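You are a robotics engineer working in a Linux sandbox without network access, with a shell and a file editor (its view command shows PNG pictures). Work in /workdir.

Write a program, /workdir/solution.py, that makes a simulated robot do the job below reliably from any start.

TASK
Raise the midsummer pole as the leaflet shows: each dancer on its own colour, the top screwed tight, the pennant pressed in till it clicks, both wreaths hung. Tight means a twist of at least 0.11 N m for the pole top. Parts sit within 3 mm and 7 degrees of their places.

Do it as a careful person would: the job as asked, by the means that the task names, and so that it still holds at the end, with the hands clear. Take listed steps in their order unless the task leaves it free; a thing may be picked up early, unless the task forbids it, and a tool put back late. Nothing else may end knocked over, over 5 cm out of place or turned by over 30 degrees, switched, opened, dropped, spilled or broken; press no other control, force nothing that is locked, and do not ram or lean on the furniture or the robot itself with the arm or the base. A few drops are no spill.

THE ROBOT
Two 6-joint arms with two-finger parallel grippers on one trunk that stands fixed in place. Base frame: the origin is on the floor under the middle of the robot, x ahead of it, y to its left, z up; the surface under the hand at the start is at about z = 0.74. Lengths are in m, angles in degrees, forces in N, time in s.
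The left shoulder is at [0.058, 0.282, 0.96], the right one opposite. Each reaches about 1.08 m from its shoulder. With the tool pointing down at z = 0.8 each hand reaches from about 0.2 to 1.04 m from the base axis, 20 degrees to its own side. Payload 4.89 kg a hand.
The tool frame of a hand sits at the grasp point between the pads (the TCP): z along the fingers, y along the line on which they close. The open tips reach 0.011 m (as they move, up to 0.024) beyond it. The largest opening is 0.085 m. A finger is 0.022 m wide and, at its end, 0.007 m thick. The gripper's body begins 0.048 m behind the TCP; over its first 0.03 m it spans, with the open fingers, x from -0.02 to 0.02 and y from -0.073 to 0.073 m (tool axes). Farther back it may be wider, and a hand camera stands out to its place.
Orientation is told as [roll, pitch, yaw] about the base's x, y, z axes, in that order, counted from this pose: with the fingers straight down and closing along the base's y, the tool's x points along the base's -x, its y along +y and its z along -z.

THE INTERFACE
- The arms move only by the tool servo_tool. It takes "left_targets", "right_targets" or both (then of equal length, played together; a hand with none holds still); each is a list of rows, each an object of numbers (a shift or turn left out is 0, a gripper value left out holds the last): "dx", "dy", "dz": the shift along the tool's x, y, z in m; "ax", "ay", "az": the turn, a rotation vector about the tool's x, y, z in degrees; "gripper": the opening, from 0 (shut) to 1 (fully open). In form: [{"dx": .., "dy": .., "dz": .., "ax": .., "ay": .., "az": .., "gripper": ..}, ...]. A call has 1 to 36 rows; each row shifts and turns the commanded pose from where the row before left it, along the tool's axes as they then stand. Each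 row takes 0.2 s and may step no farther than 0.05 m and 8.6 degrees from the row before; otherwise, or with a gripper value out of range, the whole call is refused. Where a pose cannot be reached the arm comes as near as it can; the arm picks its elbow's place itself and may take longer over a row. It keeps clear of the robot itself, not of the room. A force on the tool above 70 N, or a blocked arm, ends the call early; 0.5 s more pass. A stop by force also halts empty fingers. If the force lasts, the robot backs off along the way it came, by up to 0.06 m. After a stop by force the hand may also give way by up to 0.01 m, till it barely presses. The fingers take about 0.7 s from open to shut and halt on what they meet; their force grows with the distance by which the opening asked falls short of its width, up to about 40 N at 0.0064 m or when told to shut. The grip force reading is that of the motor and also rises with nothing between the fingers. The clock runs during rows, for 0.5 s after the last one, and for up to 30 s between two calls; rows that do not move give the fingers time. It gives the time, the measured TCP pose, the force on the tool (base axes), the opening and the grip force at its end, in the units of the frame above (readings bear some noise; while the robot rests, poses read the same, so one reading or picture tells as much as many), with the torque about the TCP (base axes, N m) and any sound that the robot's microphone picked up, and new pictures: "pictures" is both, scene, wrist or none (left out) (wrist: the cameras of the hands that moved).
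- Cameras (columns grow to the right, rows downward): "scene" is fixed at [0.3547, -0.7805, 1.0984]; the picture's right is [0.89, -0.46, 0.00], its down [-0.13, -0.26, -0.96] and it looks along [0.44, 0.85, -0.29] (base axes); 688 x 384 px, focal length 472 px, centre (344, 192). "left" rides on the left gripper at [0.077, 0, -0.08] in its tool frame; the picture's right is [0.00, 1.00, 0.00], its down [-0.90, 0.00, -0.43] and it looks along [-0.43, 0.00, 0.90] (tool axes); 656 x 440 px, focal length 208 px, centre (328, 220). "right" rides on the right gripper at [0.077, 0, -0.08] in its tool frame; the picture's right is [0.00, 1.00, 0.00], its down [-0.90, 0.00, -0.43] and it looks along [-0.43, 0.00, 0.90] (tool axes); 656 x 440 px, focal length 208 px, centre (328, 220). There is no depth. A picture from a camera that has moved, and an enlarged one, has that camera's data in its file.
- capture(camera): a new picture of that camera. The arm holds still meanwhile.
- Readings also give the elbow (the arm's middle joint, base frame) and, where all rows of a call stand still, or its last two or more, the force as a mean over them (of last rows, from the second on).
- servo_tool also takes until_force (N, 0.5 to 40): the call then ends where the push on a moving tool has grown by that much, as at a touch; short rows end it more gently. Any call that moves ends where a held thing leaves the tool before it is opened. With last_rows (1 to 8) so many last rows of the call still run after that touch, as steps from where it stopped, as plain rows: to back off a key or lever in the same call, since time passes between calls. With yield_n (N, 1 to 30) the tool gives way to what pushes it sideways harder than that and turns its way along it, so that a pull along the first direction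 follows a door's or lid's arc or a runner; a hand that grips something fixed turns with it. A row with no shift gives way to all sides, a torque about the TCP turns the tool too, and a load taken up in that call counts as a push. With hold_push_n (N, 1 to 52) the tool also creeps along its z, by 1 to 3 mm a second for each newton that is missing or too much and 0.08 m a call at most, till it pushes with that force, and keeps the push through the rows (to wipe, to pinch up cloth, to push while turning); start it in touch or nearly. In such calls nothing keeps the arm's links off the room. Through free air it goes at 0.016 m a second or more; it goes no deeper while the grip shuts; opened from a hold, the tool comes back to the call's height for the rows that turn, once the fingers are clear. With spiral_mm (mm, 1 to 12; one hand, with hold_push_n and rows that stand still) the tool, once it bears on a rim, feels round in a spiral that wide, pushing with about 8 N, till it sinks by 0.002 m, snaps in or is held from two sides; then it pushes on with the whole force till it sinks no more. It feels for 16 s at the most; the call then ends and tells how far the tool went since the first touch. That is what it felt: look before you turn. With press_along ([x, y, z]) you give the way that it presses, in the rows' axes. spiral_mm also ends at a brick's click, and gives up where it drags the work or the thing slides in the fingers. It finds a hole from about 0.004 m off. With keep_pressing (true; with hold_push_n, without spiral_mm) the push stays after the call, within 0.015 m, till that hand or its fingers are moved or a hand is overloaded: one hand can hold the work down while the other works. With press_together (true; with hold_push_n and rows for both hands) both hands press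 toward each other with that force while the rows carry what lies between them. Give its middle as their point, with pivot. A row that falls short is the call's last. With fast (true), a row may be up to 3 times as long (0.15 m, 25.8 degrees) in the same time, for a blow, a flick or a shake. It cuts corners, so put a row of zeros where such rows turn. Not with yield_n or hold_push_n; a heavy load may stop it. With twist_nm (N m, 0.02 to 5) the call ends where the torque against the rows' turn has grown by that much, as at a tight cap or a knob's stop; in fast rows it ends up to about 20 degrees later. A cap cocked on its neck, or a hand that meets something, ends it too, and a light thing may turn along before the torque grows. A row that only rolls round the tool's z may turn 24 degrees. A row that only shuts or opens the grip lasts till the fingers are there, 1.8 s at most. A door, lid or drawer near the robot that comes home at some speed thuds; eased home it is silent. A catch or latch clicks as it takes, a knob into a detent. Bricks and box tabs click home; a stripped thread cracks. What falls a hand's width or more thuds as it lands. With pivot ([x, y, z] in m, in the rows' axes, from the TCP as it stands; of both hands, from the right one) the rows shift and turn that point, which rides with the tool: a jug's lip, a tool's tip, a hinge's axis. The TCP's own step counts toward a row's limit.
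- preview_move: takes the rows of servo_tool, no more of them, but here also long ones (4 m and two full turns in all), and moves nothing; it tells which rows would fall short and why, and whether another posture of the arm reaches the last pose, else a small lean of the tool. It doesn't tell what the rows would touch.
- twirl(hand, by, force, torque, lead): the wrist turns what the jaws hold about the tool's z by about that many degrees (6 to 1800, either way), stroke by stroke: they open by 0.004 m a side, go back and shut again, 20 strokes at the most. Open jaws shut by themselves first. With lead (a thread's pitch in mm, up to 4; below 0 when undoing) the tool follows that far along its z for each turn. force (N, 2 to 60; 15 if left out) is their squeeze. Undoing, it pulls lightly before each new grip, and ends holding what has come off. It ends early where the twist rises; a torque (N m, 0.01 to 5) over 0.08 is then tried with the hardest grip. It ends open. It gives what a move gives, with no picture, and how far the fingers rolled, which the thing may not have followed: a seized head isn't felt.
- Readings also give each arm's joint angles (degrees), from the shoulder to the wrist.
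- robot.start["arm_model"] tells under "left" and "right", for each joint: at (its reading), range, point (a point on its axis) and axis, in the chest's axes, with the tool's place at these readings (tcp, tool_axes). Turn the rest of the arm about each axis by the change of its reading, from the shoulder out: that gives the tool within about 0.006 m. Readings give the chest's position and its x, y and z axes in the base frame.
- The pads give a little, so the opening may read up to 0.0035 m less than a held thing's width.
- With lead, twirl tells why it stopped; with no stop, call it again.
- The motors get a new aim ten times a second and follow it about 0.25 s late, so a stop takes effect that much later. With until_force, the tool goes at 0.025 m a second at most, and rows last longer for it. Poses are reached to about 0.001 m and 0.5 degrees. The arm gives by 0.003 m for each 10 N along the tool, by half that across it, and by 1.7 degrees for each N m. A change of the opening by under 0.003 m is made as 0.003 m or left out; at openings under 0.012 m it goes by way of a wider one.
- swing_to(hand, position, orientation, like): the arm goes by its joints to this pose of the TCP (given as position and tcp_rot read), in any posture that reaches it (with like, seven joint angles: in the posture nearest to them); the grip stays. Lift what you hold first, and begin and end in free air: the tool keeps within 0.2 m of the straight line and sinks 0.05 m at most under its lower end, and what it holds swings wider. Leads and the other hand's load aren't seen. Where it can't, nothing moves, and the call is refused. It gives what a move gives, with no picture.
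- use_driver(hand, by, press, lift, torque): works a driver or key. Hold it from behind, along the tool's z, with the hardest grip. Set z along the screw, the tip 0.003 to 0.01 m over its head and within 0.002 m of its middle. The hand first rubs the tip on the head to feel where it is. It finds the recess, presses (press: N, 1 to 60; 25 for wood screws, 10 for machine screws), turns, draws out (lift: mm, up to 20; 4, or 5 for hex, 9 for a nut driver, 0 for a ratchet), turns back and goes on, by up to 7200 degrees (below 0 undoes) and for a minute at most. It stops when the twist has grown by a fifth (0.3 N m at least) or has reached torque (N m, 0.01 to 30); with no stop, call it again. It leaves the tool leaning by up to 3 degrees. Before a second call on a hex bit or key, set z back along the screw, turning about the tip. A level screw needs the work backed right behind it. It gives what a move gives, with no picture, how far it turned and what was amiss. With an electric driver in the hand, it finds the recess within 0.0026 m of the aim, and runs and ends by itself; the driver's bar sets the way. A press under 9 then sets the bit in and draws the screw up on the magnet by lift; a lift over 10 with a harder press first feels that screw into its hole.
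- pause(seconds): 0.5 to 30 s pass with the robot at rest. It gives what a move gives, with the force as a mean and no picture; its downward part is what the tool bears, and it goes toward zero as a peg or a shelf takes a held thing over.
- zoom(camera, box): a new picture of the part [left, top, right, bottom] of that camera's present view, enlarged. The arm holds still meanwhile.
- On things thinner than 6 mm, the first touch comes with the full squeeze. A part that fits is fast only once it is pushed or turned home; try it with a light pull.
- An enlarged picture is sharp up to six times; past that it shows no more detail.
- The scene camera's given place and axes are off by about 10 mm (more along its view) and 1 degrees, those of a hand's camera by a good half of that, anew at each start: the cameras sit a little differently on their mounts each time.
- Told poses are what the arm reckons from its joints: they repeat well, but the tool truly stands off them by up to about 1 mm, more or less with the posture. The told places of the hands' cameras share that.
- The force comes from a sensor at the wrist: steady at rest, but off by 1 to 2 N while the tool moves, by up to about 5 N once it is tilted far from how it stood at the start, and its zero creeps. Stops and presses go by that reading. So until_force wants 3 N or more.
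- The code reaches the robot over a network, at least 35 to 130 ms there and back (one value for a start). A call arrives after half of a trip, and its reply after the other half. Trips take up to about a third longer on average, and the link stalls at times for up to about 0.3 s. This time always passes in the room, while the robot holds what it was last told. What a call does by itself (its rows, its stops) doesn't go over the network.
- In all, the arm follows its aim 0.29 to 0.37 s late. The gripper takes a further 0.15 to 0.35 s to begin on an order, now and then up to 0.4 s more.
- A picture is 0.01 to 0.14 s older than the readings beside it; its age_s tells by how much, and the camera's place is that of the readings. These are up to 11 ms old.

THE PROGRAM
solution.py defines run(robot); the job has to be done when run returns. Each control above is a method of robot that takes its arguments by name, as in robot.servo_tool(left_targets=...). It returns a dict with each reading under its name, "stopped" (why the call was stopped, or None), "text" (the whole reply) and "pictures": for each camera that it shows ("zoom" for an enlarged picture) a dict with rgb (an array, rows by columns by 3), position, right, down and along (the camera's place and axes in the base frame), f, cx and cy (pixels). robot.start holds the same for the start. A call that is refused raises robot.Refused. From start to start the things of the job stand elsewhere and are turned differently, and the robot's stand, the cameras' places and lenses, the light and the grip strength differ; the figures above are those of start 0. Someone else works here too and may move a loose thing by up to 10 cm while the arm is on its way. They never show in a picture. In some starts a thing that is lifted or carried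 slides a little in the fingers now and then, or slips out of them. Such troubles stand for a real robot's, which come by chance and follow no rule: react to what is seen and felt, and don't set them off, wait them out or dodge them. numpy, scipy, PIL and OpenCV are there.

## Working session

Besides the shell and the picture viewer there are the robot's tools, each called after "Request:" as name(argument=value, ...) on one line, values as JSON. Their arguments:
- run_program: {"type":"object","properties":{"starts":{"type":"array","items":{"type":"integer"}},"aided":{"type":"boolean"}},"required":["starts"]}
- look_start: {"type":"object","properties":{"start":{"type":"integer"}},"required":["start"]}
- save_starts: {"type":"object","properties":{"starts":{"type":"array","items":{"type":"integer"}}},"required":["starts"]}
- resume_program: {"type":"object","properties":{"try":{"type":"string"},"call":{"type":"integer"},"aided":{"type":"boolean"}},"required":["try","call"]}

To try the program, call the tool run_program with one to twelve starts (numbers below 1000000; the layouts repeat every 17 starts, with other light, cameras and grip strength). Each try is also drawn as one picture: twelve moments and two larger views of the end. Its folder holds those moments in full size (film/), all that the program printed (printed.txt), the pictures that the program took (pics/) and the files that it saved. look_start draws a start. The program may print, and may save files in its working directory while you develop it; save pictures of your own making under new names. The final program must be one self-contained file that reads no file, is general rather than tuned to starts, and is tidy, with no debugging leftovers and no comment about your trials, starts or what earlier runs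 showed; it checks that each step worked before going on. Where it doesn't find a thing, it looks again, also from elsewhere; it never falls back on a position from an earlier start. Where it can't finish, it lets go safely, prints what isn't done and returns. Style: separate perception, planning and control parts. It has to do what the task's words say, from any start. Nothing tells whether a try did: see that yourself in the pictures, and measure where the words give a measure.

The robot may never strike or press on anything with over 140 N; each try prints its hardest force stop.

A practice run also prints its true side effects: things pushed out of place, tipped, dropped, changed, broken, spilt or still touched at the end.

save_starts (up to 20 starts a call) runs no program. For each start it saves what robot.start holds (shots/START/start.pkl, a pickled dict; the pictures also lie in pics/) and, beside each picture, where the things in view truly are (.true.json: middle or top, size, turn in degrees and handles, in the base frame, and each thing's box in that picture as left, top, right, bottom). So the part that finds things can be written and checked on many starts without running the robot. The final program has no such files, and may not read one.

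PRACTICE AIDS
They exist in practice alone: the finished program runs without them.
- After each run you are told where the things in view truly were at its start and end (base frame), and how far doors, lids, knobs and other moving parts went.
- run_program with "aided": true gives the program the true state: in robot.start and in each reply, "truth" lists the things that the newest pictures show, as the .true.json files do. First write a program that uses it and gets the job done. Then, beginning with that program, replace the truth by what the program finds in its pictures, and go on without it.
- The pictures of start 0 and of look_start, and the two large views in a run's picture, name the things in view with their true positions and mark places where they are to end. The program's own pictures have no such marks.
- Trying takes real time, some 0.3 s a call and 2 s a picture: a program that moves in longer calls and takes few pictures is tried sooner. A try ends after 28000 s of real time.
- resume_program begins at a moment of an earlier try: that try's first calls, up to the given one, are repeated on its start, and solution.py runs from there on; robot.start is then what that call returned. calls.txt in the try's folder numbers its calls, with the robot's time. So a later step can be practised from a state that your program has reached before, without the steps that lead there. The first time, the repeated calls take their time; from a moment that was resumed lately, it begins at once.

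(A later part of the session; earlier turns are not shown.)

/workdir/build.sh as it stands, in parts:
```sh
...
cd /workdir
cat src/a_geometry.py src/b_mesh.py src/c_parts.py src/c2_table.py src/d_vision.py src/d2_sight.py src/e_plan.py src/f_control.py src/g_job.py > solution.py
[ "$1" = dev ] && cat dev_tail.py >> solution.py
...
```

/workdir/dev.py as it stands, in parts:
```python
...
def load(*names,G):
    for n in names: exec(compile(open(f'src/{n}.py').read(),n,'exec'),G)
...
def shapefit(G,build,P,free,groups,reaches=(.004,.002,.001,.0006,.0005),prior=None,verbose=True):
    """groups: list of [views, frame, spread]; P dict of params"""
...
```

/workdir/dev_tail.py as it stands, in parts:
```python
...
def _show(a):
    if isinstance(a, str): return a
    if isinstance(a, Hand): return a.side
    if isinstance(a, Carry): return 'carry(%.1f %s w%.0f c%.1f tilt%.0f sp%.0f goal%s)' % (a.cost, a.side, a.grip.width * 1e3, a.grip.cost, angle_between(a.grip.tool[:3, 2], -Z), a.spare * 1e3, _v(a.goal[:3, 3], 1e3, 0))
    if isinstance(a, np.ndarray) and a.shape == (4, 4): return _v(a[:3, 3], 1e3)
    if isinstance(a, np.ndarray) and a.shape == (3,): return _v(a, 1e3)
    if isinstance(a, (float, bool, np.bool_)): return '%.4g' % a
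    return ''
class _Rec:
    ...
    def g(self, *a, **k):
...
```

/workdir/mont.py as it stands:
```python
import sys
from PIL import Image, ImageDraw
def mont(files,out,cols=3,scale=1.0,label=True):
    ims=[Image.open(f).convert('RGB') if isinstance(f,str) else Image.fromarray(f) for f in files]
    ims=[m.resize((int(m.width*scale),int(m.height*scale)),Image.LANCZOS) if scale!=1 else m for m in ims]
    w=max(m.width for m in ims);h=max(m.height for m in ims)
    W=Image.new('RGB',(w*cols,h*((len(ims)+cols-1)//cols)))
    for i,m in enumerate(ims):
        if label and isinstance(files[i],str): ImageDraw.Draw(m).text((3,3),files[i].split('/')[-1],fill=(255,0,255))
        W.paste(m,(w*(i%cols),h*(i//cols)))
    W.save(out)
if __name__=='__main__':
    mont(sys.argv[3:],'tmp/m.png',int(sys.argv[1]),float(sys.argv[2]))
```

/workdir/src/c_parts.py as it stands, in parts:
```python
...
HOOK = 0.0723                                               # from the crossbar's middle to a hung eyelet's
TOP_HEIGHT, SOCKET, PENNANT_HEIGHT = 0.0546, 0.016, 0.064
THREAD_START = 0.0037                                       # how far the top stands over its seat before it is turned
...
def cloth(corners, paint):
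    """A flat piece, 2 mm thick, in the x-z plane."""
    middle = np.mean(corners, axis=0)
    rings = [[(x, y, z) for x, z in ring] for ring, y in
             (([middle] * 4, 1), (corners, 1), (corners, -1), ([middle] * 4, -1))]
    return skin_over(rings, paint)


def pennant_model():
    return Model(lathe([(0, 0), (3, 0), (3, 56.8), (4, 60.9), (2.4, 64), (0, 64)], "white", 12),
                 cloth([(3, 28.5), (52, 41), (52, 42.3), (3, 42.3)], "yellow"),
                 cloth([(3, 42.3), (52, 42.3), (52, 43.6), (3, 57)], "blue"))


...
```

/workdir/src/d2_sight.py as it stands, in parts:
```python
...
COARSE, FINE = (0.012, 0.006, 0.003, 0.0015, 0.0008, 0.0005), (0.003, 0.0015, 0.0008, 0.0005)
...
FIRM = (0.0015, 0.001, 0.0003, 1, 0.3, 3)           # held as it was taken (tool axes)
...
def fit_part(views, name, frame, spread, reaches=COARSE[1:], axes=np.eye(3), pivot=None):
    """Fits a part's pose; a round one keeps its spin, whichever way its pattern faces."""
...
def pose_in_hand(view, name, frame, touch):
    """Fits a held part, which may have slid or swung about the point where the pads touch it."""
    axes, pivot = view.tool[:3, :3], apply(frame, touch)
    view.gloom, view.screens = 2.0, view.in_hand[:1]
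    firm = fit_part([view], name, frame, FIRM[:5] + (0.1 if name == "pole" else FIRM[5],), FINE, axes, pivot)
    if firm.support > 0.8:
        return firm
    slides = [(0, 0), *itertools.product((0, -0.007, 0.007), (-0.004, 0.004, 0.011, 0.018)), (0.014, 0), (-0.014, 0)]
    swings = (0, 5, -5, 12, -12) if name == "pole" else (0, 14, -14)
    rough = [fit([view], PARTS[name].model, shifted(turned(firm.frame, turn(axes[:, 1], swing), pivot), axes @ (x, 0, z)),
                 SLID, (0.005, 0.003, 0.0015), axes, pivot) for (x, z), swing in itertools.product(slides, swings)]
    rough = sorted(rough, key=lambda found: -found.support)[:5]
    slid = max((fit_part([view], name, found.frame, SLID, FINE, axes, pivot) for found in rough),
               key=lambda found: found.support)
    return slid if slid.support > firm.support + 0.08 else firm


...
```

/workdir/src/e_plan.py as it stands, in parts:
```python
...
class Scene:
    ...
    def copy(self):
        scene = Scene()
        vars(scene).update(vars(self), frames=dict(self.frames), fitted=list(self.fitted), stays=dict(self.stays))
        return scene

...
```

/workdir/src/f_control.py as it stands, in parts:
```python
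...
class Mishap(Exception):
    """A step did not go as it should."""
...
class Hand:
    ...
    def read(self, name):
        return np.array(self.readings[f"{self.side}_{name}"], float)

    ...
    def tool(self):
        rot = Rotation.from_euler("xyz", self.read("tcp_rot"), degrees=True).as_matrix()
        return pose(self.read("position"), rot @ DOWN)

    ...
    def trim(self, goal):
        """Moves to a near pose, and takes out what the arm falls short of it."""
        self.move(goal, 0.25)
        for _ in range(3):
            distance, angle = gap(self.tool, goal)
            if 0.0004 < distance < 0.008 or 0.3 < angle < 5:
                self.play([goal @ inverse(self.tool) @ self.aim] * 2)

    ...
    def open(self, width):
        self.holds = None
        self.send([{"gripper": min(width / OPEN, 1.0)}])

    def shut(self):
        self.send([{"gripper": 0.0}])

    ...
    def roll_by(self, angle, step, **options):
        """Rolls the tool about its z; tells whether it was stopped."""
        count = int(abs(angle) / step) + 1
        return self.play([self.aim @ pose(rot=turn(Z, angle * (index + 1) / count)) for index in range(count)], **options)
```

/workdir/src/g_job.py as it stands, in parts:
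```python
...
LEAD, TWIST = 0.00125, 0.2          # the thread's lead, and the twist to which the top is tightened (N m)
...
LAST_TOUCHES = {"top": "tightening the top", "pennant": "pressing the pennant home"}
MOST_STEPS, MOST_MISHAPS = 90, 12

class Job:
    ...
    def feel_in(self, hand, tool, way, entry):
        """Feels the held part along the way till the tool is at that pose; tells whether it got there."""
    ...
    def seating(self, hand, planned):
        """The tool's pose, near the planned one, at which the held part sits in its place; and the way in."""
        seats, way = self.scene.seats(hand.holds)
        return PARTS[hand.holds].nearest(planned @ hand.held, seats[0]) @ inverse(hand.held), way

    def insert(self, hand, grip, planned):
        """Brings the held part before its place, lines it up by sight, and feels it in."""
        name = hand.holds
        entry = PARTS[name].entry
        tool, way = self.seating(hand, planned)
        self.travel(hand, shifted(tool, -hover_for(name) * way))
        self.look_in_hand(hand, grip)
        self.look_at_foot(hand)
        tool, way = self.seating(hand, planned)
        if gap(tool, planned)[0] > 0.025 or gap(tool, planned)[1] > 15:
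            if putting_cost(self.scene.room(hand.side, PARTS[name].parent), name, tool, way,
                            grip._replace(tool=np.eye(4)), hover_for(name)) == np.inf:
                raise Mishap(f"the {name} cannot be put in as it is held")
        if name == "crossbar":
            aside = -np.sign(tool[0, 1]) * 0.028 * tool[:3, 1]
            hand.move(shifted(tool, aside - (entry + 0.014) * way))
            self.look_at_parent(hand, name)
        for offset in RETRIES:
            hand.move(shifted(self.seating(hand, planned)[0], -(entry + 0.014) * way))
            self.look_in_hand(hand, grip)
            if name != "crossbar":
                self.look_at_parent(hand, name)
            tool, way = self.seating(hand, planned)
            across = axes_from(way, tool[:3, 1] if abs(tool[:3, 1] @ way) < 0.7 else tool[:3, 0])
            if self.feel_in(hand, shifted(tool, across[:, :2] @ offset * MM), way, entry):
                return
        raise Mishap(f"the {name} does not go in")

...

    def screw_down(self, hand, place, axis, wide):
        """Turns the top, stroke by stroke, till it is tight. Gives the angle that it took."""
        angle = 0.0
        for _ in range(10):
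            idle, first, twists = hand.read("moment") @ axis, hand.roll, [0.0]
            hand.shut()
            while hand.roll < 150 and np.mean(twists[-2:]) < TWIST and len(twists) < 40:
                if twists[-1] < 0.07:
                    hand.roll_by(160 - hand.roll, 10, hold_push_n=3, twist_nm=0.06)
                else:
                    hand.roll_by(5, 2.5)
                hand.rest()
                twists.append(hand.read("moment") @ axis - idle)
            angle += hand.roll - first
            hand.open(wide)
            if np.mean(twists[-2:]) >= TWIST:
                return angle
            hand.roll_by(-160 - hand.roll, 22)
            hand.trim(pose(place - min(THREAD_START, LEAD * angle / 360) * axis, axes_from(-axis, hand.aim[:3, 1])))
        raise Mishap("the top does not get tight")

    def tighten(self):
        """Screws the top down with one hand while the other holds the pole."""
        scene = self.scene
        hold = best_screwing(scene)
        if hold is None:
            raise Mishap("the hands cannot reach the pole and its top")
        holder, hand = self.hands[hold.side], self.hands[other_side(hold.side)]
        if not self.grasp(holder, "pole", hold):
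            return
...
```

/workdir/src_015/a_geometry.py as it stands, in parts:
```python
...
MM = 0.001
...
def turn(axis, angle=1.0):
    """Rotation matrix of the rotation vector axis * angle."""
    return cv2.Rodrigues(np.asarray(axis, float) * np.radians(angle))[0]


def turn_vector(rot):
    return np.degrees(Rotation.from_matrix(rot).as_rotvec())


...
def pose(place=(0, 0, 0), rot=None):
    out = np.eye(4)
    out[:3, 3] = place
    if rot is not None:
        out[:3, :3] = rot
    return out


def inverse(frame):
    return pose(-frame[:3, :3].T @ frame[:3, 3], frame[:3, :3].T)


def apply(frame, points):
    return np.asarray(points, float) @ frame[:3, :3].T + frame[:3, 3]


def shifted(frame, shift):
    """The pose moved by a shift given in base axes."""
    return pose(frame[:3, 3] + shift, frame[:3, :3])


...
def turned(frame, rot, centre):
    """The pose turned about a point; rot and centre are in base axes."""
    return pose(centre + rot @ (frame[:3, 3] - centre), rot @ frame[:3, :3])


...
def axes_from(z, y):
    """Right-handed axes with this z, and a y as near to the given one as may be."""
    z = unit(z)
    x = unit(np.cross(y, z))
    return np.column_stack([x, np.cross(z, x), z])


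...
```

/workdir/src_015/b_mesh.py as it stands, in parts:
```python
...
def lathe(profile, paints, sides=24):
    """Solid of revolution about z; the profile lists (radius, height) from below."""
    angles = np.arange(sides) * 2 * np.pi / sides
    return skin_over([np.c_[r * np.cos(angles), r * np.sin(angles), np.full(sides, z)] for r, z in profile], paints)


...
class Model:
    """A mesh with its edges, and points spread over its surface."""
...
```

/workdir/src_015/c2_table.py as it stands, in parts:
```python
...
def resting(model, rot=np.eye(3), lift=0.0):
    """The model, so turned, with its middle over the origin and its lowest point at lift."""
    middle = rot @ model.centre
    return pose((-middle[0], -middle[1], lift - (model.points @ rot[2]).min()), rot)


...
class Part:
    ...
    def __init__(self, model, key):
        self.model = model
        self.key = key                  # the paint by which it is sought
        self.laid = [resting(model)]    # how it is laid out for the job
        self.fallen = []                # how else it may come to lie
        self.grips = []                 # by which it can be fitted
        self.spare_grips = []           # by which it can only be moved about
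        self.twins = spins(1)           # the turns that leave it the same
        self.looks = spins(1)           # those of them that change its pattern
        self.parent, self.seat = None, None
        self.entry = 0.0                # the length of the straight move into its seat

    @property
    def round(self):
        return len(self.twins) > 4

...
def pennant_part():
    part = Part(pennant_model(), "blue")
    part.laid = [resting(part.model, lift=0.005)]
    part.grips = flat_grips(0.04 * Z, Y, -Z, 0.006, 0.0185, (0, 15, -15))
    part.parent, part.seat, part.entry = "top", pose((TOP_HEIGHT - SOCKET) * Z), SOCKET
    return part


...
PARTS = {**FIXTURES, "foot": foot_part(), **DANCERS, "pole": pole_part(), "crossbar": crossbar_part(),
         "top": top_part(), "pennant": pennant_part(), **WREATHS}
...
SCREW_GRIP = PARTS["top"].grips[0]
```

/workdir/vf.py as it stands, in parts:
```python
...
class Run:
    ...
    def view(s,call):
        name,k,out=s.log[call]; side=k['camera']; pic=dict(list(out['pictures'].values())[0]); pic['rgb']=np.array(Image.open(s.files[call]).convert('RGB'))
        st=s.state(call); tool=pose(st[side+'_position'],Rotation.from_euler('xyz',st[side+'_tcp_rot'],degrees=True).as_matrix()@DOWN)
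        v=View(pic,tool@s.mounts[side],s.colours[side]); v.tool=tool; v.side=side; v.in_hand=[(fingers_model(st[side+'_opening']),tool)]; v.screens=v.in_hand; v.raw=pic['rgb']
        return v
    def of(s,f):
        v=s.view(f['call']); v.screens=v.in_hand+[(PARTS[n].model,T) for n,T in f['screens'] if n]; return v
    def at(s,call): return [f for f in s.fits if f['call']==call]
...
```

```bash
cd /workdir; ls runs/016_start0 | head -20; for s in 0 2 4 6; do echo == $s; grep -E "MISHAP|find foot|^ *[0-9]+ +[0-9.]+ (tighten|slide_foot|fit_in penn)|level foot.*\[[-0-9. ]* -?([3-9]|[1-9][0-9])\.[0-9]\]$" runs/016_start$s/trace.txt | awk '$1>250 && $1<1050' | cut -c1-140; done; python3 - <<'E'
import pickle,numpy as np
for s in (0,2,4,6):
    D=pickle.load(open(f'/workdir/runs/016_start{s}/log.pkl','rb'))
    print(s,[(f['call'],round(np.degrees(np.arctan2(f['out'][1,0],f['out'][0,0])))) for f in D['fits'] if f['name']=='foot' and f['call']>240][:16])
E
```

```text
calls.txt
film
film.png
log.pkl
pics
printed.txt
solution.py
trace.txt
== 0
 279  636.1 tighten
 722 1193.9   MISHAP the right arm was held up
 743 1229.9     ~ find foot sup 0.65 sc 0.88 at [712.5 65.6 756.4] yaw 30 zz 1.00
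 743 1229.9 tighten
 855 1386.1   MISHAP the left arm was held up
 870 1411.8     ~ find foot sup 0.65 sc 0.88 at [723.4 68.3 756.4] yaw 17 zz 1.00
 870 1411.8 tighten
 976 1560.1   MISHAP the left arm was held up
 991 1586.1     ~ find foot sup 0.64 sc 0.90 at [734.5 71.4 756.4] yaw 3 zz 1.00
 991 1586.1 tighten
1022 1654.2   ~ level foot sup 0.84 sc 0.92 at [734.0 71.3 740.3] d [-0.6 0.1 0.0] [-0.0 0.1 -9.2]
1024 1654.2 fit_in pennant carry(3.3 right w6 c0.0 tilt0 sp16 goal[734 72 963])
== 2
 275  597.6 tighten
 596 1025.1   MISHAP the foot is not where it was
 612 1052.3     ~ find foot sup 0.55 sc 0.87 at [735.4 -45.0 756.4] yaw 35 zz 1.00
 612 1052.3 slide_foot carry(0.5 left w20 c0.0 tilt70 sp16 goal[720 0 740])
 625 1084.6   ~ level foot sup 0.89 sc 0.94 at [721.4 -0.6 740.2] d [1.4 -0.6 -0.1] [0.1 -0.1 -4.2]
 625 1084.6 tighten
 667 1151.1 fit_in pennant carry(2.8 right w6 c0.0 tilt0 sp16 goal[722 0 963])
 742 1365.0     MISHAP the pennant does not go in
 768 1414.6     ~ find foot sup 0.46 sc 0.88 at [722.3 0.6 756.4] yaw 86 zz 1.00
 768 1414.6 fit_in pennant carry(4.3 right w6 c0.0 tilt0 sp16 goal[723 2 962])
 806 1482.6   MISHAP the pennant is not in its place
 821 1505.3     ~ find foot sup 0.51 sc 0.88 at [722.8 0.6 756.4] yaw 86 zz 1.00
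 841 1547.8   MISHAP not found: pennant
 855 1578.4     ~ find foot sup 0.51 sc 0.88 at [722.5 0.9 756.4] yaw 86 zz 1.00
 877 1622.7   MISHAP not found: pennant
 894 1658.0     ~ find foot sup 0.62 sc 0.88 at [722.8 0.5 756.4] yaw 86 zz 1.00
 913 1712.2   MISHAP not found: pennant, red dancer
 929 1755.8     ~ find foot sup 0.59 sc 0.88 at [722.2 0.6 756.4] yaw 86 zz 1.00
 948 1804.8   MISHAP not found: pennant
 962 1840.6     ~ find foot sup 0.53 sc 0.90 at [722.4 0.6 756.4] yaw 86 zz 1.00
 986 1901.7   MISHAP not found: pennant
1001 1938.6     ~ find foot sup 0.50 sc 0.89 at [722.4 0.7 756.4] yaw 86 zz 1.00
1019 1994.9   MISHAP not found: pennant
1033 2031.4     ~ find foot sup 0.65 sc 0.89 at [722.4 0.6 756.4] yaw 86 zz 1.00
== 4
 285  639.9 tighten
 523  991.8   MISHAP the left arm was held up
 539 1021.4     ~ find foot sup 0.64 sc 0.85 at [777.0 -33.5 756.2] yaw 37 zz 1.00
 539 1021.4 slide_foot carry(0.1 left w20 c0.0 tilt70 sp16 goal[760 -50 740])
 551 1058.0   ~ level foot sup 0.93 sc 0.89 at [759.4 -49.2 740.0] d [-0.6 0.8 -0.0] [0.0 0.0 -5.1]
 551 1058.0 tighten
 749 1300.7   MISHAP the left arm was held up
 764 1328.9     ~ find foot sup 0.55 sc 0.83 at [787.6 -49.9 756.1] yaw 120 zz 1.00
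 764 1328.9 slide_foot carry(0.1 right w20 c0.0 tilt70 sp16 goal[760 -50 740])
 778 1364.9   ~ level foot sup 0.61 sc 0.91 at [761.9 -50.7 740.0] d [1.9 -0.7 -0.0] [-0.0 -0.0 7.5]
 778 1364.9 tighten
 797 1408.9   MISHAP the fingers met something on their way
 818 1449.1     ~ find foot sup 0.62 sc 0.84 at [761.3 -50.4 756.1] yaw 97 zz 1.00
 838 1504.1   MISHAP not found: crossbar
 854 1544.8     ~ find foot sup 0.67 sc 0.86 at [761.4 -50.4 756.1] yaw 97 zz 1.00
 874 1603.5   MISHAP not found: crossbar
 891 1645.6     ~ find foot sup 0.70 sc 0.88 at [761.3 -50.3 756.1] yaw 97 zz 1.00
 911 1699.0   MISHAP not found: crossbar
 926 1736.4     ~ find foot sup 0.70 sc 0.88 at [761.5 -50.8 756.1] yaw 97 zz 1.00
 946 1800.8   MISHAP not found: crossbar
 963 1843.7     ~ find foot sup 0.58 sc 0.88 at [761.4 -50.3 756.1] yaw 97 zz 1.00
 981 1901.2     ~ find foot sup 0.68 sc 0.86 at [761.5 -50.7 756.1] yaw 97 zz 1.00
 997 1956.1     ~ find foot sup 0.60 sc 0.86 at [761.2 -50.3 756.1] yaw 97 zz 1.00
1019 2016.4   MISHAP not found: white dancer
1036 2054.6     ~ find foot sup 0.69 sc 0.85 at [761.0 -50.7 756.1] yaw 97 zz 1.00
== 6
 251  525.5 tighten
 574  932.1 fit_in pennant carry(2.8 right w6 c0.0 tilt0 sp16 goal[711 68 963])
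 587  963.1     MISHAP the foot is not where it was
 611 1008.9     ~ find foot sup 0.65 sc 0.89 at [710.4 68.3 756.2] yaw 9 zz 1.00
 611 1008.9 fit_in pennant carry(4.0 right w6 c0.0 tilt0 sp16 goal[709 68 963])
 690 1233.4     MISHAP the pennant does not go in
 698 1266.9     MISHAP the pennant does not go back
 718 1301.6     ~ find foot sup 0.67 sc 0.89 at [710.9 68.4 756.2] yaw 9 zz 1.00
 740 1343.2   MISHAP not found: pennant
 756 1371.5     ~ find foot sup 0.61 sc 0.89 at [710.4 68.6 756.3] yaw 9 zz 1.00
 775 1412.1   MISHAP not found: pennant
 791 1440.4     ~ find foot sup 0.66 sc 0.89 at [710.5 68.2 756.2] yaw 9 zz 1.00
 813 1483.9   MISHAP not found: pennant
 827 1509.4     ~ find foot sup 0.62 sc 0.89 at [710.5 68.2 756.3] yaw 9 zz 1.00
 844 1546.6   MISHAP not found: pennant
 858 1572.2     ~ find foot sup 0.65 sc 0.89 at [710.4 68.4 756.3] yaw 9 zz 1.00
 878 1612.9   MISHAP not found: pennant
 894 1641.1     ~ find foot sup 0.66 sc 0.89 at [710.5 68.3 756.3] yaw 9 zz 1.00
 913 1679.9   MISHAP not found: pennant
 927 1704.9     ~ find foot sup 0.67 sc 0.89 at [710.7 68.1 756.2] yaw 9 zz 1.00
 949 1747.1   MISHAP not found: pennant
 964 1773.8     ~ find foot sup 0.63 sc 0.89 at [710.7 68.5 756.2] yaw 9 zz 1.00
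 986 1816.8   MISHAP not found: pennant
1000 1843.2     ~ find foot sup 0.64 sc 0.89 at [710.6 68.2 756.2] yaw 9 zz 1.00
1017 1880.1   MISHAP not found: pennant
0 [(243, 90), (266, 90), (281, 90), (745, 30), (872, 17), (994, 3), (1021, -6), (1036, -6), (1139, -7)]
2 [(262, 90), (279, 90), (595, 90), (615, 35), (624, 86), (627, 86), (664, 85), (677, 85), (780, 85)]
4 [(247, 89), (272, 89), (290, 89), (542, 37), (550, 85), (554, 85), (768, 120), (777, 98), (783, 98)]
6 [(253, 90), (571, 92), (586, 92), (621, 9)]
```

```bash
cd /workdir; for s in 0 2 4 6; do echo == $s; grep -E "roll_by 5 |rest|tighten" runs/016_start$s/trace.txt | awk '/tighten/{print "";printf "T%s: ",$1;n=0} /roll_by 5 /{p=1; n++; if(n<9){match($0,/M\[[^]]*\]/); split(substr($0,RSTART+2,RLENGTH-3),a," "); printf "%s/",a[3]}; next} /rest/{if(p&&n<9){match($0,/M\[[^]]*\]/); split(substr($0,RSTART+2,RLENGTH-3),a," "); printf "%s ",a[3]}; p=0}'; echo; done; grep -E "shut" runs/016_start*/trace.txt | grep -E "w20\.[0-9]" | grep -E " 86[0-9]\.[0-9]\]" | cut -c1-140; cat src/b_mesh.py
```

```text
== 0

T279: 
T743: 
T870: 
T991: 
== 2

T275: 
T625: 
== 4

T285: 
T551: 
T778: 
== 6

T251: 
runs/016_start0/trace.txt: 286  654.3     shut ->  at[700.2 61.8 864.2] F[-1.5 0.8 -0.6] M[-0.04 -0.14 -0.18] w20.9
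runs/016_start0/trace.txt: 750 1250.8     shut ->  at[702.1 71.2 863.6] F[-2.7 3.2 -5.3] M[-0.44 -0.84 -0.31] w20.9
runs/016_start0/trace.txt: 877 1433.5     shut ->  at[714.2 77.3 863.2] F[-2.5 3.6 -5.3] M[-0.61 -0.78 -0.27] w20.9
runs/016_start0/trace.txt: 999 1612.0     shut ->  at[728.3 61.8 863.9] F[-1.4 0.0 -0.4] M[0.00 -0.10 -0.14] w20.9
runs/016_start2/trace.txt: 284  618.4     shut ->  at[729.4 -32.2 863.3] F[0.2 -0.3 0.5] M[0.08 0.06 0.08] w20.4
runs/016_start2/trace.txt: 620 1072.9     shut ->  at[726.2 -36.5 863.7] F[0.4 1.4 0.9] M[0.00 0.11 -0.17] w20.4
runs/016_start2/trace.txt: 632 1098.3     shut ->  at[710.1 3.0 864.4] F[-0.5 0.2 1.1] M[0.02 0.13 -0.02] w20.4
runs/016_start4/trace.txt: 295  663.4     shut ->  at[770.1 -31.8 864.6] F[2.3 5.2 6.7] M[0.16 0.82 -0.84] w20.7
runs/016_start4/trace.txt: 547 1047.6     shut ->  at[768.0 -24.9 864.2] F[1.9 5.0 7.4] M[0.40 0.81 -0.72] w20.3
runs/016_start4/trace.txt: 559 1072.6     shut ->  at[747.6 -46.4 863.4] F[1.7 5.5 5.5] M[-0.07 0.78 -0.78] w20.3
runs/016_start4/trace.txt: 773 1354.9     shut ->  at[775.5 -54.6 862.8] F[-5.7 0.4 0.1] M[-0.08 -0.35 -0.32] w20.3
runs/016_start6/trace.txt: 258  539.6     shut ->  at[700.8 62.6 864.0] F[1.3 1.3 2.9] M[-0.37 0.39 -0.02] w20.8

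# =============================================================================
# MODELS: the parts as coloured triangle meshes (drawn in mm)
# =============================================================================
PAINTS = ("green", "leaf", "wood", "brass", "dark", "skin", "red", "blue", "yellow", "purple", "white",
          "brown", "slate", "hidden")
PAINT = {name: index for index, name in enumerate(PAINTS)}


def skin_over(rings, paints, closed=True):
    """Triangles between successive rings of points; one paint for each band."""
    rings = np.asarray(rings, float)
    count = rings.shape[1]
    here = np.arange(count if closed else count - 1)
    ahead = (here + 1) % count
    faces, colours = [], []
    for band in range(len(rings) - 1):
        low, high = band * count, (band + 1) * count
        faces += [np.c_[low + here, low + ahead, high + ahead], np.c_[low + here, high + ahead, high + here]]
        colours += [PAINT[paints if isinstance(paints, str) else paints[band]]] * (2 * len(here))
    return rings.reshape(-1, 3), np.vstack(faces), np.array(colours)


def lathe(profile, paints, sides=24):
    """Solid of revolution about z; the profile lists (radius, height) from below."""
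    angles = np.arange(sides) * 2 * np.pi / sides
    return skin_over([np.c_[r * np.cos(angles), r * np.sin(angles), np.full(sides, z)] for r, z in profile], paints)


def block(profile, paints):
    """Solid of rectangular section; the profile lists (half length, half width, height)."""
    return skin_over([[(a, b, z), (-a, b, z), (-a, -b, z), (a, -b, z)] for a, b, z in profile], paints)


def box(half_length, half_width, low, high, paint):
    return block([(0, 0, low), (half_length, half_width, low), (half_length, half_width, high), (0, 0, high)], paint)


def torus(radius, tube, paint, sides=24, facets=8):
    angles = np.arange(facets + 1) * 2 * np.pi / facets
    return lathe(zip(radius + tube * np.cos(angles), tube * np.sin(angles)), paint, sides)


def garland(start, end, tube, turns):
    """Two cords wound about z, from one (radius, height) to another."""
    rings = []
    for t in np.linspace(0, 1, 12 * turns + 1):
        radius, height = np.array(start) * (1 - t) + np.array(end) * t
        out = level(360 * turns * t)
        along = unit(np.cross(Z, out) * 2 * np.pi * radius * turns + Z * (end[1] - start[1]))
        across = np.cross(along, out)
        rings.append([radius * out + Z * height + tube * way for way in (0.8 * out, across, -0.8 * out, -across)])
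    return [placed(skin_over(rings, "leaf"), rot=turn(Z, side)) for side in (0, 180)]


def placed(piece, place=(0, 0, 0), rot=None):
    return apply(pose(place, rot), piece[0]), piece[1], piece[2]


class Model:
    """A mesh with its edges, and points spread over its surface."""

    def __init__(self, *pieces):
        points, faces, paints = [], [], []
        for piece_points, piece_faces, piece_paints in pieces:
            _, first, same = np.unique(np.round(piece_points, 5) + 0.0, axis=0, return_index=True, return_inverse=True)
            order = np.argsort(first)
            merged = np.argsort(order)[same.ravel()][piece_faces]
            whole = (merged != np.roll(merged, 1, axis=1)).all(axis=1)
            faces.append(merged[whole] + sum(map(len, points)))
            paints.append(piece_paints[whole])
            points.append(piece_points[first[order]] * MM)
        self.points, self.faces, self.paints = np.vstack(points), np.vstack(faces), np.concatenate(paints)
        corners = self.points[self.faces]
        normals = np.cross(corners[:, 1] - corners[:, 0], corners[:, 2] - corners[:, 0])
        self.areas = np.linalg.norm(normals, axis=1) / 2
        self.normals = normals / np.maximum(2 * self.areas, 1e-15)[:, None]
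        self.middles = corners.mean(axis=1)
        self.centre = (self.points.min(axis=0) + self.points.max(axis=0)) / 2
        self.radius = np.linalg.norm(self.points - self.centre, axis=1).max()
        sharing = {}
        for index, face in enumerate(self.faces):
            for a, b in zip(face, np.roll(face, 1)):
                sharing.setdefault((min(a, b), max(a, b)), []).append(index)
        self.edges = np.array(list(sharing))
        self.edge_faces = np.array([(pair[0], pair[-1]) for pair in sharing.values()])
        self.spots, self.spot_faces = self.spread(700)
        self.cloud = self.spread(int(np.clip(self.areas.sum() / 0.0035 ** 2, 100, 1500)))[0]
        self.grain = 0.35 * np.sqrt(self.areas.sum() / len(self.cloud))

    def spread(self, count):
        """Points spread evenly over the surface, and the faces they lie on."""
        steps = (np.arange(count) + 0.5) / count
        faces = np.searchsorted(np.cumsum(self.areas) / self.areas.sum(), steps)
        u, v = np.sqrt((np.arange(count) * 0.754877) % 1), (np.arange(count) * 0.569840) % 1
        weights = np.c_[1 - u, u * (1 - v), u * v]
        return np.einsum("nk,nkd->nd", weights, self.points[self.faces[faces]]), faces
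```

```bash
cd /workdir; python3 - <<'E'
import pickle
for st in (0,2,4,6):
    L=pickle.load(open(f'runs/016_start{st}/log.pkl','rb'))['log']; last=-9; idle=0
    for i,(n,k,o) in enumerate(L):
        if n!='servo_tool': continue
        s='left' if 'left_targets' in k else 'right'; r=k[s+'_targets']
        if r[0].get('gripper')==0.0: idle=next(x[2] for x in L[i-1::-1] if x[0]=='servo_tool')[s+'_moment'][2]
        if len(r)==3 and abs(sum(x.get('az',0) for x in r)-5)<.01:
            if i-last>2: print(f'\n{st} @{i} w{o[s+"_opening"]*1e3:.1f}:',end=' '); c=0
            last=i; c+=1
            if c<10: print('%.2f/%.2f'%(o[s+'_moment'][2]-idle,L[i+1][2][s+'_moment'][2]-idle),end=' ')
E
```

```text
0 @503 w25.7: 0.37/0.18 0.32/0.14 0.22/0.07 0.14/-0.01 
0 @677 w24.5: 0.13/0.13 0.18/0.13 0.18/0.10 0.18/0.07 0.19/0.13 0.19/0.11 0.20/0.12 0.25/0.15 0.25/0.15 
0 @848 w0.0: 0.39/0.38 
0 @1010 w25.2: 0.31/0.17 0.18/0.23 
2 @423 w25.5: 0.28/0.14 0.24/0.08 0.15/0.06 
2 @586 w24.4: 0.44/0.44 
2 @653 w25.2: 0.33/0.29 0.26/0.20 
4 @512 w0.0: 0.15/0.15 0.21/0.20 0.27/0.25 
6 @559 w24.4: 0.39/0.18 0.33/0.26 
```

```bash
cd /workdir; python3 - <<'E'
import re
p='src/c_parts.py'; s=open(p).read()
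s=s.replace('"""A flat piece, 2 mm thick, in the x-z plane."""','"""A flat piece, 3 mm thick, in the x-z plane."""')
s=s.replace('(([middle] * 4, 1), (corners, 1), (corners, -1), ([middle] * 4, -1))]','(([middle] * 3, 1.5), (corners, 1.5), (corners, -1.5), ([middle] * 3, -1.5))]')
s=s.replace('''    return Model(lathe([(0, 0), (3, 0), (3, 56.8), (4, 60.9), (2.4, 64), (0, 64)], "white", 12),
                 cloth([(3, 28.5), (52, 41), (52, 42.3), (3, 42.3)], "yellow"),
                 cloth([(3, 42.3), (52, 42.3), (52, 43.6), (3, 57)], "blue"))''','''    return Model(lathe([(0, 0), (3.1, 0), (3.1, 56.8), (4.1, 60.9), (2.4, 64), (0, 64)], "white", 12),
                 cloth([(3, 28.5), (50.7, 43), (3, 43)], "yellow"), cloth([(3, 43), (50.7, 43), (3, 56.5)], "blue"))''')
open(p,'w').write(s)
E
cat > t14.py <<'E'
from vf import *
import time
for run in ('016_start0','016_start2','016_start6'):
    R=Run(run)
    for f in R.fits:
        if f['name']=='pennant' and 'sup' not in f:
            v=R.view(f['call']); v.gloom=2.0; ax=v.tool[:3,:3]
            nom=v.tool@inverse(PARTS['pennant'].grips[0].tool)
            if (nom[:3,0]@f['frame'][:3,0])<0: nom=v.tool@inverse(PARTS['pennant'].grips[1].tool)
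            piv=apply(nom,.04*Z)
            a=fit_part([v],'pennant',nom,FIRM,FINE,ax,piv)
            b=max((fit_part([v],'pennant',shifted(nom,ax@(0,0,z)),(.003,.001,.006,1,sw,3),(.004,)+FINE,ax,piv) for z in (-.004,0,.005,.011) for sw in (1,)),key=lambda r:r.support)
            c=fit_part([v],'pennant',b.frame,(.003,.001,.006,1,8,3),FINE,ax,piv)
            print(run[-1],f['call']+1,*['| %.2f %5.2f %s %s'%(r.support,r.score,np.round((r.frame[:3,3]-nom[:3,3])@ax*1e3,1),np.round(turn_vector(r.frame[:3,:3]@nom[:3,:3].T)@ax,0)[1:]) for r in (a,b,c)])
E
python3 t14.py
```

```text
0 1036 | 0.85  0.17 [-0.2  0.  -0. ] [-0.  1.] | 0.95  0.17 [ 2.1  0.1 -1.6] [0. 1.] | 0.95  0.15 [ 2.1  0.1 -1.6] [0. 1.]
0 1039 | 0.91  0.17 [-0.2 -0.  -0. ] [0. 1.] | 0.97  0.15 [ 2.   0.  -1.5] [0. 1.] | 0.97  0.15 [ 2.3  0.1 -1.7] [0. 1.]
0 1051 | 0.64  0.19 [ 0.  -0.1  0. ] [-0.  2.] | 0.73  0.17 [-0.1 -0.4 -5.1] [-0.  2.] | 0.76  0.17 [-0.1 -0.4 -5.2] [0. 2.]
0 1059 | 0.58  0.07 [-0.   0.1  0. ] [-0.  3.] | 0.87  0.05 [-1.2  0.  -1.2] [-0.  3.] | 0.84  0.05 [-1.2  0.1 -1.3] [0. 3.]
0 1070 | 0.53 -0.10 [1.1 0.1 0. ] [ 0. -1.] | 0.73 -0.02 [-0.3  0.   2.7] [-0.  4.] | 0.83 -0.03 [1.1 0.1 0.2] [2. 4.]
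0 1081 | 0.25  0.04 [ 0.7 -0.   0. ] [0. 0.] | 0.71  0.02 [ 0.4 -0.   1.2] [0. 4.] | 0.72 -0.00 [ 1.5  0.  -0.3] [2. 5.]
0 1093 | 0.43  0.05 [1.1 0.  0. ] [0. 2.] | 0.60  0.02 [-1.9 -0.1  5.7] [-0.  1.] | 0.67  0.02 [-2.4 -0.2  6.1] [-0.  1.]
0 1105 | 0.30  0.01 [1.  0.1 0. ] [ 0. -0.] | 0.35  0.00 [0.9 0.1 0.2] [0. 0.] | 0.33  0.00 [ 1.1  0.1 -0. ] [0. 0.]
0 1139 | 0.22  0.09 [0. 0. 0.] [0. 0.] | 0.28 -0.04 [ 0.3 -0.  10.9] [0. 1.] | 0.31 -0.04 [ 1.   0.1 10.4] [1. 1.]
0 1142 | 0.28  0.07 [ 0.  0. -0.] [0. 0.] | 0.34 -0.01 [ 0.5 -0.2  5.4] [0. 0.] | 0.35 -0.00 [ 1.1 -0.3  4.8] [0. 0.]
0 1151 | 0.19  0.05 [0. 0. 0.] [0. 0.] | 0.28 -0.06 [ 0.3 -0.3 10.8] [0. 0.] | 0.30 -0.07 [ 1.3 -0.3 10.8] [1. 0.]
0 1162 | 0.21  0.08 [ 0.1 -0.1  0. ] [0. 0.] | 0.33  0.01 [ 0.3 -0.2  5.5] [0. 1.] | 0.35  0.01 [ 0.7 -0.3  5.2] [0. 1.]
0 1172 | 0.26  0.07 [ 0. -0.  0.] [0. 0.] | 0.28  0.01 [ 0.3 -0.2  5.2] [0. 0.] | 0.29  0.02 [ 0.3 -0.4  4.4] [-0.  0.]
0 1183 | 0.29  0.07 [0. 0. 0.] [0. 0.] | 0.33  0.02 [ 0.2 -0.   5.2] [0. 0.] | 0.32  0.02 [ 0.5 -0.1  4.9] [0. 0.]
0 1194 | 0.18  0.09 [0. 0. 0.] [0. 0.] | 0.30  0.03 [ 0.2 -0.   5.1] [0. 0.] | 0.27 -0.01 [ 1.9 -0.2  5.3] [2. 0.]
2 677 | 0.88  0.26 [-0.7 -0.1 -0. ] [-0. -1.] | 1.00  0.27 [ 0.3  0.  -1.9] [ 0. -1.] | 0.97  0.27 [ 0.2 -0.  -1.6] [ 0. -1.]
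2 680 | 0.91  0.22 [-0.8 -0.1 -0. ] [-0. -1.] | 0.94  0.23 [ 0.4  0.  -1.9] [ 0. -1.] | 0.97  0.23 [ 0.2 -0.  -1.6] [ 0. -1.]
2 691 | 0.45  0.09 [ 0.1 -0.   0. ] [ 0. -3.] | 0.36  0.05 [ 0.2 -0.   6. ] [ 0. -2.] | 0.32  0.04 [ 1.  -0.1  6.2] [ 1. -2.]
2 702 | 0.38  0.08 [0.3 0.1 0. ] [ 0. -3.] | 0.32  0.03 [-1.4 -0.  -1.3] [-0.  0.] | 0.31  0.03 [-1.4 -0.  -1.3] [-0.  0.]
2 711 | 0.55  0.09 [0.4 0.  0. ] [-0. -3.] | 0.37  0.04 [ 0.2 -0.1  6.6] [ 0. -2.] | 0.35  0.04 [ 0.1 -0.1  6.5] [-0. -2.]
2 722 | 0.57  0.07 [0.3 0.1 0. ] [ 0. -3.] | 0.39  0.04 [0.2 0.  6.5] [ 0. -2.] | 0.36  0.04 [-0.2 -0.   6.5] [-0. -2.]
2 733 | 0.45  0.10 [0.3 0.1 0. ] [ 0. -3.] | 0.41  0.05 [0.2 0.  6.5] [ 0. -2.] | 0.38  0.05 [-0.1  0.   6.5] [-0. -2.]
2 744 | 0.55  0.04 [0.3 0.1 0. ] [ 0. -3.] | 0.52  0.04 [-0.1  0.   0.8] [ 0. -3.] | 0.83  0.06 [-2.3 -0.1  0.2] [-3. -4.]
2 780 | 0.89  0.32 [0.8 0.  0. ] [ 0. -0.] | 1.00  0.35 [ 1.5  0.  -1.2] [ 0. -1.] | 1.00  0.32 [ 1.7  0.  -1.4] [ 0. -0.]
2 783 | 0.83  0.20 [ 0.2 -0.  -0. ] [-0. -0.] | 0.97  0.19 [ 1.6  0.  -1.4] [ 0. -0.] | 1.00  0.19 [ 1.7  0.  -1.5] [ 0. -0.]
6 586 | 0.90  0.50 [-0.3  0.1 -0. ] [-0.  1.] | 0.98  0.47 [ 1.6  0.  -1.5] [0. 1.] | 1.00  0.49 [ 2.1 -0.  -1.9] [0. 1.]
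6 589 | 0.83  0.28 [-0.2  0.1 -0. ] [-0.  1.] | 0.94  0.27 [ 1.4 -0.  -1.2] [0. 1.] | 0.90  0.27 [ 1.4 -0.  -1.3] [0. 1.]
6 621 | 0.87  0.33 [-0.5  0.1 -0.1] [-0.  0.] | 1.00  0.30 [ 1.9  0.  -2.1] [0. 0.] | 1.00  0.30 [ 2.   0.  -2.1] [1. 0.]
6 624 | 0.83  0.26 [0.8 0.  0. ] [0. 0.] | 0.92  0.26 [ 1.9  0.  -2. ] [0. 0.] | 0.94  0.26 [ 2.1  0.  -2.3] [0. 0.]
6 635 | 0.88  0.25 [-0.3  0.  -0. ] [-0. -2.] | 0.97  0.28 [ 1.1  0.  -2.5] [ 0. -2.] | 0.97  0.25 [ 1.  -0.  -2.3] [ 0. -2.]
6 644 | 0.86  0.18 [-0.9  0.1 -0. ] [-0. -5.] | 1.00  0.21 [ 0.6  0.1 -2.8] [ 0. -5.] | 1.00  0.20 [ 0.6  0.  -2.7] [ 0. -5.]
6 657 | 0.83  0.16 [-0.8  0.  -0. ] [-0. -5.] | 0.97  0.18 [ 0.9 -0.  -3.2] [ 0. -4.] | 0.93  0.19 [ 0.8 -0.  -3. ] [ 0. -5.]
6 669 | 0.91  0.12 [-0.9  0.1 -0. ] [-0. -5.] | 0.88  0.12 [-0.4  0.1 -1.2] [ 0. -5.] | 1.00  0.14 [ 0.3  0.  -2.3] [ 2. -5.]
6 681 | 0.71  0.22 [-0.2 -0.6  0. ] [-0. -4.] | 0.84  0.21 [-0.8 -0.6  1.2] [-0. -4.] | 0.79  0.23 [-1.  -0.6  1.4] [-0. -4.]
6 692 | 0.42  0.11 [0.2 0.2 0. ] [ 0. -3.] | 0.52  0.14 [ 0.4  0.3 -2.4] [ 0. -3.] | 0.55  0.13 [ 0.8  0.2 -2. ] [ 1. -3.]
```

```bash
cd /workdir; cat truth.py; python3 - <<'E'
import json,glob
for s in (0,2,6):
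    seen=set()
    for f in sorted(glob.glob(f'shots/{s}/pics/*.true.json')):
        d=json.load(open(f)); T=d if isinstance(d,list) else d.get('things',d)
        for t in T:
            n=t.get('name','')
            if ('pennant' in n or 'rack' in n or (s==0 and ('pole' in n or 'dancer' in n))) and n not in seen: seen.add(n); print(s,{k:v for k,v in t.items() if k!='box'})
E
```

```text
import json,glob,pickle
def things(s):
    out={}
    for c in ('scene','left','right'):
        for t in json.load(open(f'shots/{s}/pics/000_{c}.true.json'))['things']:
            out[(t['name'],tuple(t['centre']))]=t
    return list(out.values())
if __name__=='__main__':
    for s in range(17):
        d=pickle.load(open(f'shots/{s}/start.pkl','rb'))
        print('==',s,d['left_position'],d['right_position'],d['chest position'],d['pictures']['scene']['position'],d['pictures']['scene']['f'],d['pictures']['left']['f'])
        for t in sorted(things(s),key=lambda t:t['name']):
            print('  ',t['name'],t['centre'],t['size'],t['yaw'],t['tilt'],t['foot_top_z'], {k:v for k,v in t.items() if k not in ('name','centre','size','yaw','tilt','foot_top_z','box')} or '')
0 {'name': 'maypole foot', 'centre': [0.788, 0.043, 0.756], 'size': [0.15, 0.15, 0.032], 'yaw': 178.0, 'tilt': 0, 'foot_top_z': [0.74, 0.772]}
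0 {'name': 'peg dancer', 'centre': [0.921, 0.183, 0.766], 'size': [0.024, 0.024, 0.052], 'yaw': -146.0, 'tilt': 0, 'foot_top_z': [0.74, 0.792]}
0 {'name': 'garlanded pole', 'centre': [0.81, -0.29, 0.842], 'size': [0.021, 0.021, 0.191], 'yaw': -90.0, 'tilt': 0, 'foot_top_z': [0.747, 0.938]}
0 {'name': 'pole top', 'centre': [0.804, -0.08, 0.752], 'size': [0.026, 0.026, 0.055], 'yaw': -138.0, 'tilt': 94, 'foot_top_z': [0.738, 0.767]}
0 {'name': 'pennant', 'centre': [0.835, -0.206, 0.777], 'size': [0.055, 0.006, 0.063], 'yaw': 10.0, 'tilt': 2, 'foot_top_z': [0.744, 0.809]}
2 {'name': 'pennant', 'centre': [0.835, -0.156, 0.777], 'size': [0.055, 0.006, 0.063], 'yaw': 10.0, 'tilt': 2, 'foot_top_z': [0.744, 0.809]}
6 {'name': 'pennant', 'centre': [0.835, -0.106, 0.777], 'size': [0.055, 0.006, 0.063], 'yaw': 10.0, 'tilt': 2, 'foot_top_z': [0.744, 0.809]}
```

```bash
cd /workdir; cat > t13.py <<'E'
from vf import *
from dev import shapefit
def build(th=1.5,ln=51,zt=42.3,z0=28.5,z1=57,r=3,kz=60.9,kr=4,top=63,k0=56,tr=2.4,zb=0):
    return Model(lathe([(0, zb), (r,zb), (r, k0), (kr, kz), (tr, top), (0, top)], "white", 12),
                 cloth([(3, z0), (ln, zt), (3, zt)], "yellow"), cloth([(3, zt), (ln, zt), (3, z1)], "blue"))
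for TILT in (0,1.7,2.4,3):
  groups=[]; ims=[]
  def lean(T): return shifted(turned(T,turn(T[:3,1],TILT),apply(T,.042*Z)),.001*Z)
  for run in ('016_start0','016_start2','016_start6'):
    R=Run(run)
    for f in R.fits:
        if f['name']=='pennant' and f.get('sup',0)>.55 and f['out'][2,3]<.75:
            v=R.of(f); v.gloom=.6; groups.append([[v],lean(f['out']),(.002,.002,.0001,.2,.2,4)])
  for run,c in (('016_start0',1036),('016_start2',677),('016_start2',780),('016_start6',586),('016_start6',621)):
    R=Run(run); f=R.at(c-1)[-1]; v=R.view(c-1); v.gloom=2.0
    groups.append([[v],lean(f['frame']),(.0004,.0004,.0001,.3,.3,3)])
  g0=[g[1].copy() for g in groups]
  P=dict(th=1.5,ln=51,zt=43,z0=28.5,z1=56,r=3.1,kz=60,kr=4.1,top=63,k0=56,tr=2.4,zb=0)
  P=shapefit(G,build,P,['ln','zt','z1','r','kr','kz','top','zb'],groups,reaches=(.002,.001,.001,.0006,.0005))
  print(TILT,[np.round((inverse(a)@g[1])[[0,2],3]*1e3,1) for a,g in zip(g0,groups)][-7:])
E
python3 t13.py
```

```text
ln=51.12(±0.69) zt=42.14(±0.55) z1=55.33(±1.02) r=3.11(±0.05) kr=4.13(±0.15) kz=60.15(±0.69) top=63.66(±0.31) zb=-1.69(±0.63) | med abs res mm 0.031
0 [array([-0.5,  0. ]), array([-0.5,  0. ]), array([-0.4,  0. ]), array([ 0.5, -0. ]), array([-0.,  0.]), array([ 0.1, -0. ]), array([-0.4,  0. ])]
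ln=51.86(±0.71) zt=43.16(±0.53) z1=55.63(±0.99) r=3.09(±0.05) kr=4.15(±0.16) kz=59.77(±0.67) top=63.22(±0.31) zb=-0.38(±0.45) | med abs res mm 0.03
1.7 [array([-0.7, -0. ]), array([-0.8, -0. ]), array([-0.4,  0. ]), array([ 0.1, -0. ]), array([0.3, 0. ]), array([ 0.1, -0. ]), array([-0.3,  0. ])]
ln=52.04(±0.71) zt=43.64(±0.52) z1=55.63(±0.99) r=3.08(±0.05) kr=4.17(±0.15) kz=59.53(±0.64) top=62.97(±0.29) zb=0.31(±0.43) | med abs res mm 0.029
2.4 [array([-0.8, -0. ]), array([-0.8, -0. ]), array([-0.4, -0. ]), array([ 0.1, -0. ]), array([0.3, 0. ]), array([ 0.1, -0. ]), array([-0.2,  0. ])]
ln=52.29(±0.71) zt=44.02(±0.51) z1=55.70(±0.98) r=3.07(±0.05) kr=4.18(±0.15) kz=59.37(±0.62) top=62.85(±0.29) zb=0.89(±0.43) | med abs res mm 0.031
3 [array([-0.9, -0. ]), array([-0.9, -0.1]), array([-0.3, -0. ]), array([0.1, 0. ]), array([0.3, 0. ]), array([ 0.1, -0. ]), array([-0.2,  0. ])]
```

```bash
cd /workdir; python3 - <<'E'
p='src/c_parts.py'; s=open(p).read()
s=s.replace('''    return Model(lathe([(0, 0), (3.1, 0), (3.1, 56.8), (4.1, 60.9), (2.4, 64), (0, 64)], "white", 12),
                 cloth([(3, 28.5), (50.7, 43), (3, 43)], "yellow"), cloth([(3, 43), (50.7, 43), (3, 56.5)], "blue"))''','''    return Model(lathe([(0, 0), (3.1, 0), (3.1, 55.8), (4.15, 59.6), (2.4, 63), (0, 63)], "white", 12),
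                 cloth([(3, 29), (52, 43.3), (3, 43.3)], "yellow"), cloth([(3, 43.3), (52, 43.3), (3, 55.8)], "blue"))''')
s=s.replace("0.0546, 0.016, 0.064","0.0546, 0.015, 0.063")
open(p,'w').write(s)
p='src/c2_table.py'; s=open(p).read()
s=s.replace("part.laid = [resting(part.model, lift=0.005)]","part.laid = [resting(part.model, turn(Y, 2.1), 0.0059)]")
s=s.replace('''pose((TOP_HEIGHT - SOCKET) * Z), SOCKET
''','''pose((TOP_HEIGHT - SOCKET) * Z), SOCKET
    part.stiff = 0.006
''')
s=s.replace('''        self.entry = 0.0                # the length of the straight move into its seat
''','''        self.entry = 0.0                # the length of the straight move into its seat
        self.stiff = 0.0                # how much of that, at the end, takes force
''')
open(p,'w').write(s)
p='src/d2_sight.py'; s=open(p).read()
s=s.replace('''    swings = (0, 5, -5, 12, -12) if name == "pole" else (0, 14, -14)
''','''    swings = {"pole": (0, 5, -5, 12, -12), "pennant": (0,)}.get(name, (0, 14, -14))
''')
open(p,'w').write(s)
p='src/g_job.py'; s=open(p).read()
a=s.index('    def screw_down'); b=s.index('    def tighten')
s=s[:a]+'''    def nip_up(self, hand, axis, idle):
        """Turns the top on in small steps; tells whether it has then been twisted tight."""
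        twists = []
        while len(twists) < 8 and hand.roll < 165:
            hand.roll_by(5, 2.5)
            twists.append(hand.read("moment") @ axis - idle)
            if len(twists) > 1 and min(twists[-2:]) > TWIST:
                return True
        return len(twists) > 5 and np.mean(twists[-4:]) > 0.75 * TWIST

    def screw_down(self, hand, place, axis, wide):
        """Turns the top, stroke by stroke, till it is tight."""
        angle = 0.0
        for _ in range(8):
            idle, first = hand.read("moment") @ axis, hand.roll
            hand.shut()
            if abs(hand.opening - SCREW_GRIP.width) > 0.004:
                raise Mishap("the fingers missed the top")
            seated = hand.roll_by(150 - hand.roll, 10, hold_push_n=3, twist_nm=0.06)
            tight = seated and self.nip_up(hand, axis, idle)
            angle += hand.roll - first
            hand.open(wide)
            if tight:
                return
            hand.roll_by(-160 - hand.roll, 22)
            hand.trim(pose(place - min(THREAD_START, LEAD * angle / 360) * axis, axes_from(-axis, hand.aim[:3, 1])))
        raise Mishap("the top does not get tight")

'''+s[b:]
s=s.replace('''        entry = PARTS[name].entry
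        tool, way = self.seating(hand, planned)
        self.travel''','''        entry, stiff = PARTS[name].entry, PARTS[name].stiff
        tool, way = self.seating(hand, planned)
        self.travel''')
s=s.replace('''self.feel_in(hand, shifted(tool, across[:, :2] @ offset * MM), way, entry):''','''self.feel_in(hand, shifted(tool, across[:, :2] @ offset * MM - stiff * way), way, entry - stiff):''')
open(p,'w').write(s)
E
sed -i 's/^MOST_STEPS, MOST_MISHAPS = 90, 12/MOST_STEPS, MOST_MISHAPS = 90, 12/' src/g_job.py; echo 'MOST_MISHAPS = 2' >> dev_tail.py; sed -i "s/if isinstance(a, (float, bool, np.bool_))/if isinstance(a, (int, float, bool, np.bool_))/" dev_tail.py; ./build.sh dev; python3 -c "import solution"
```

```text
(no output)
```

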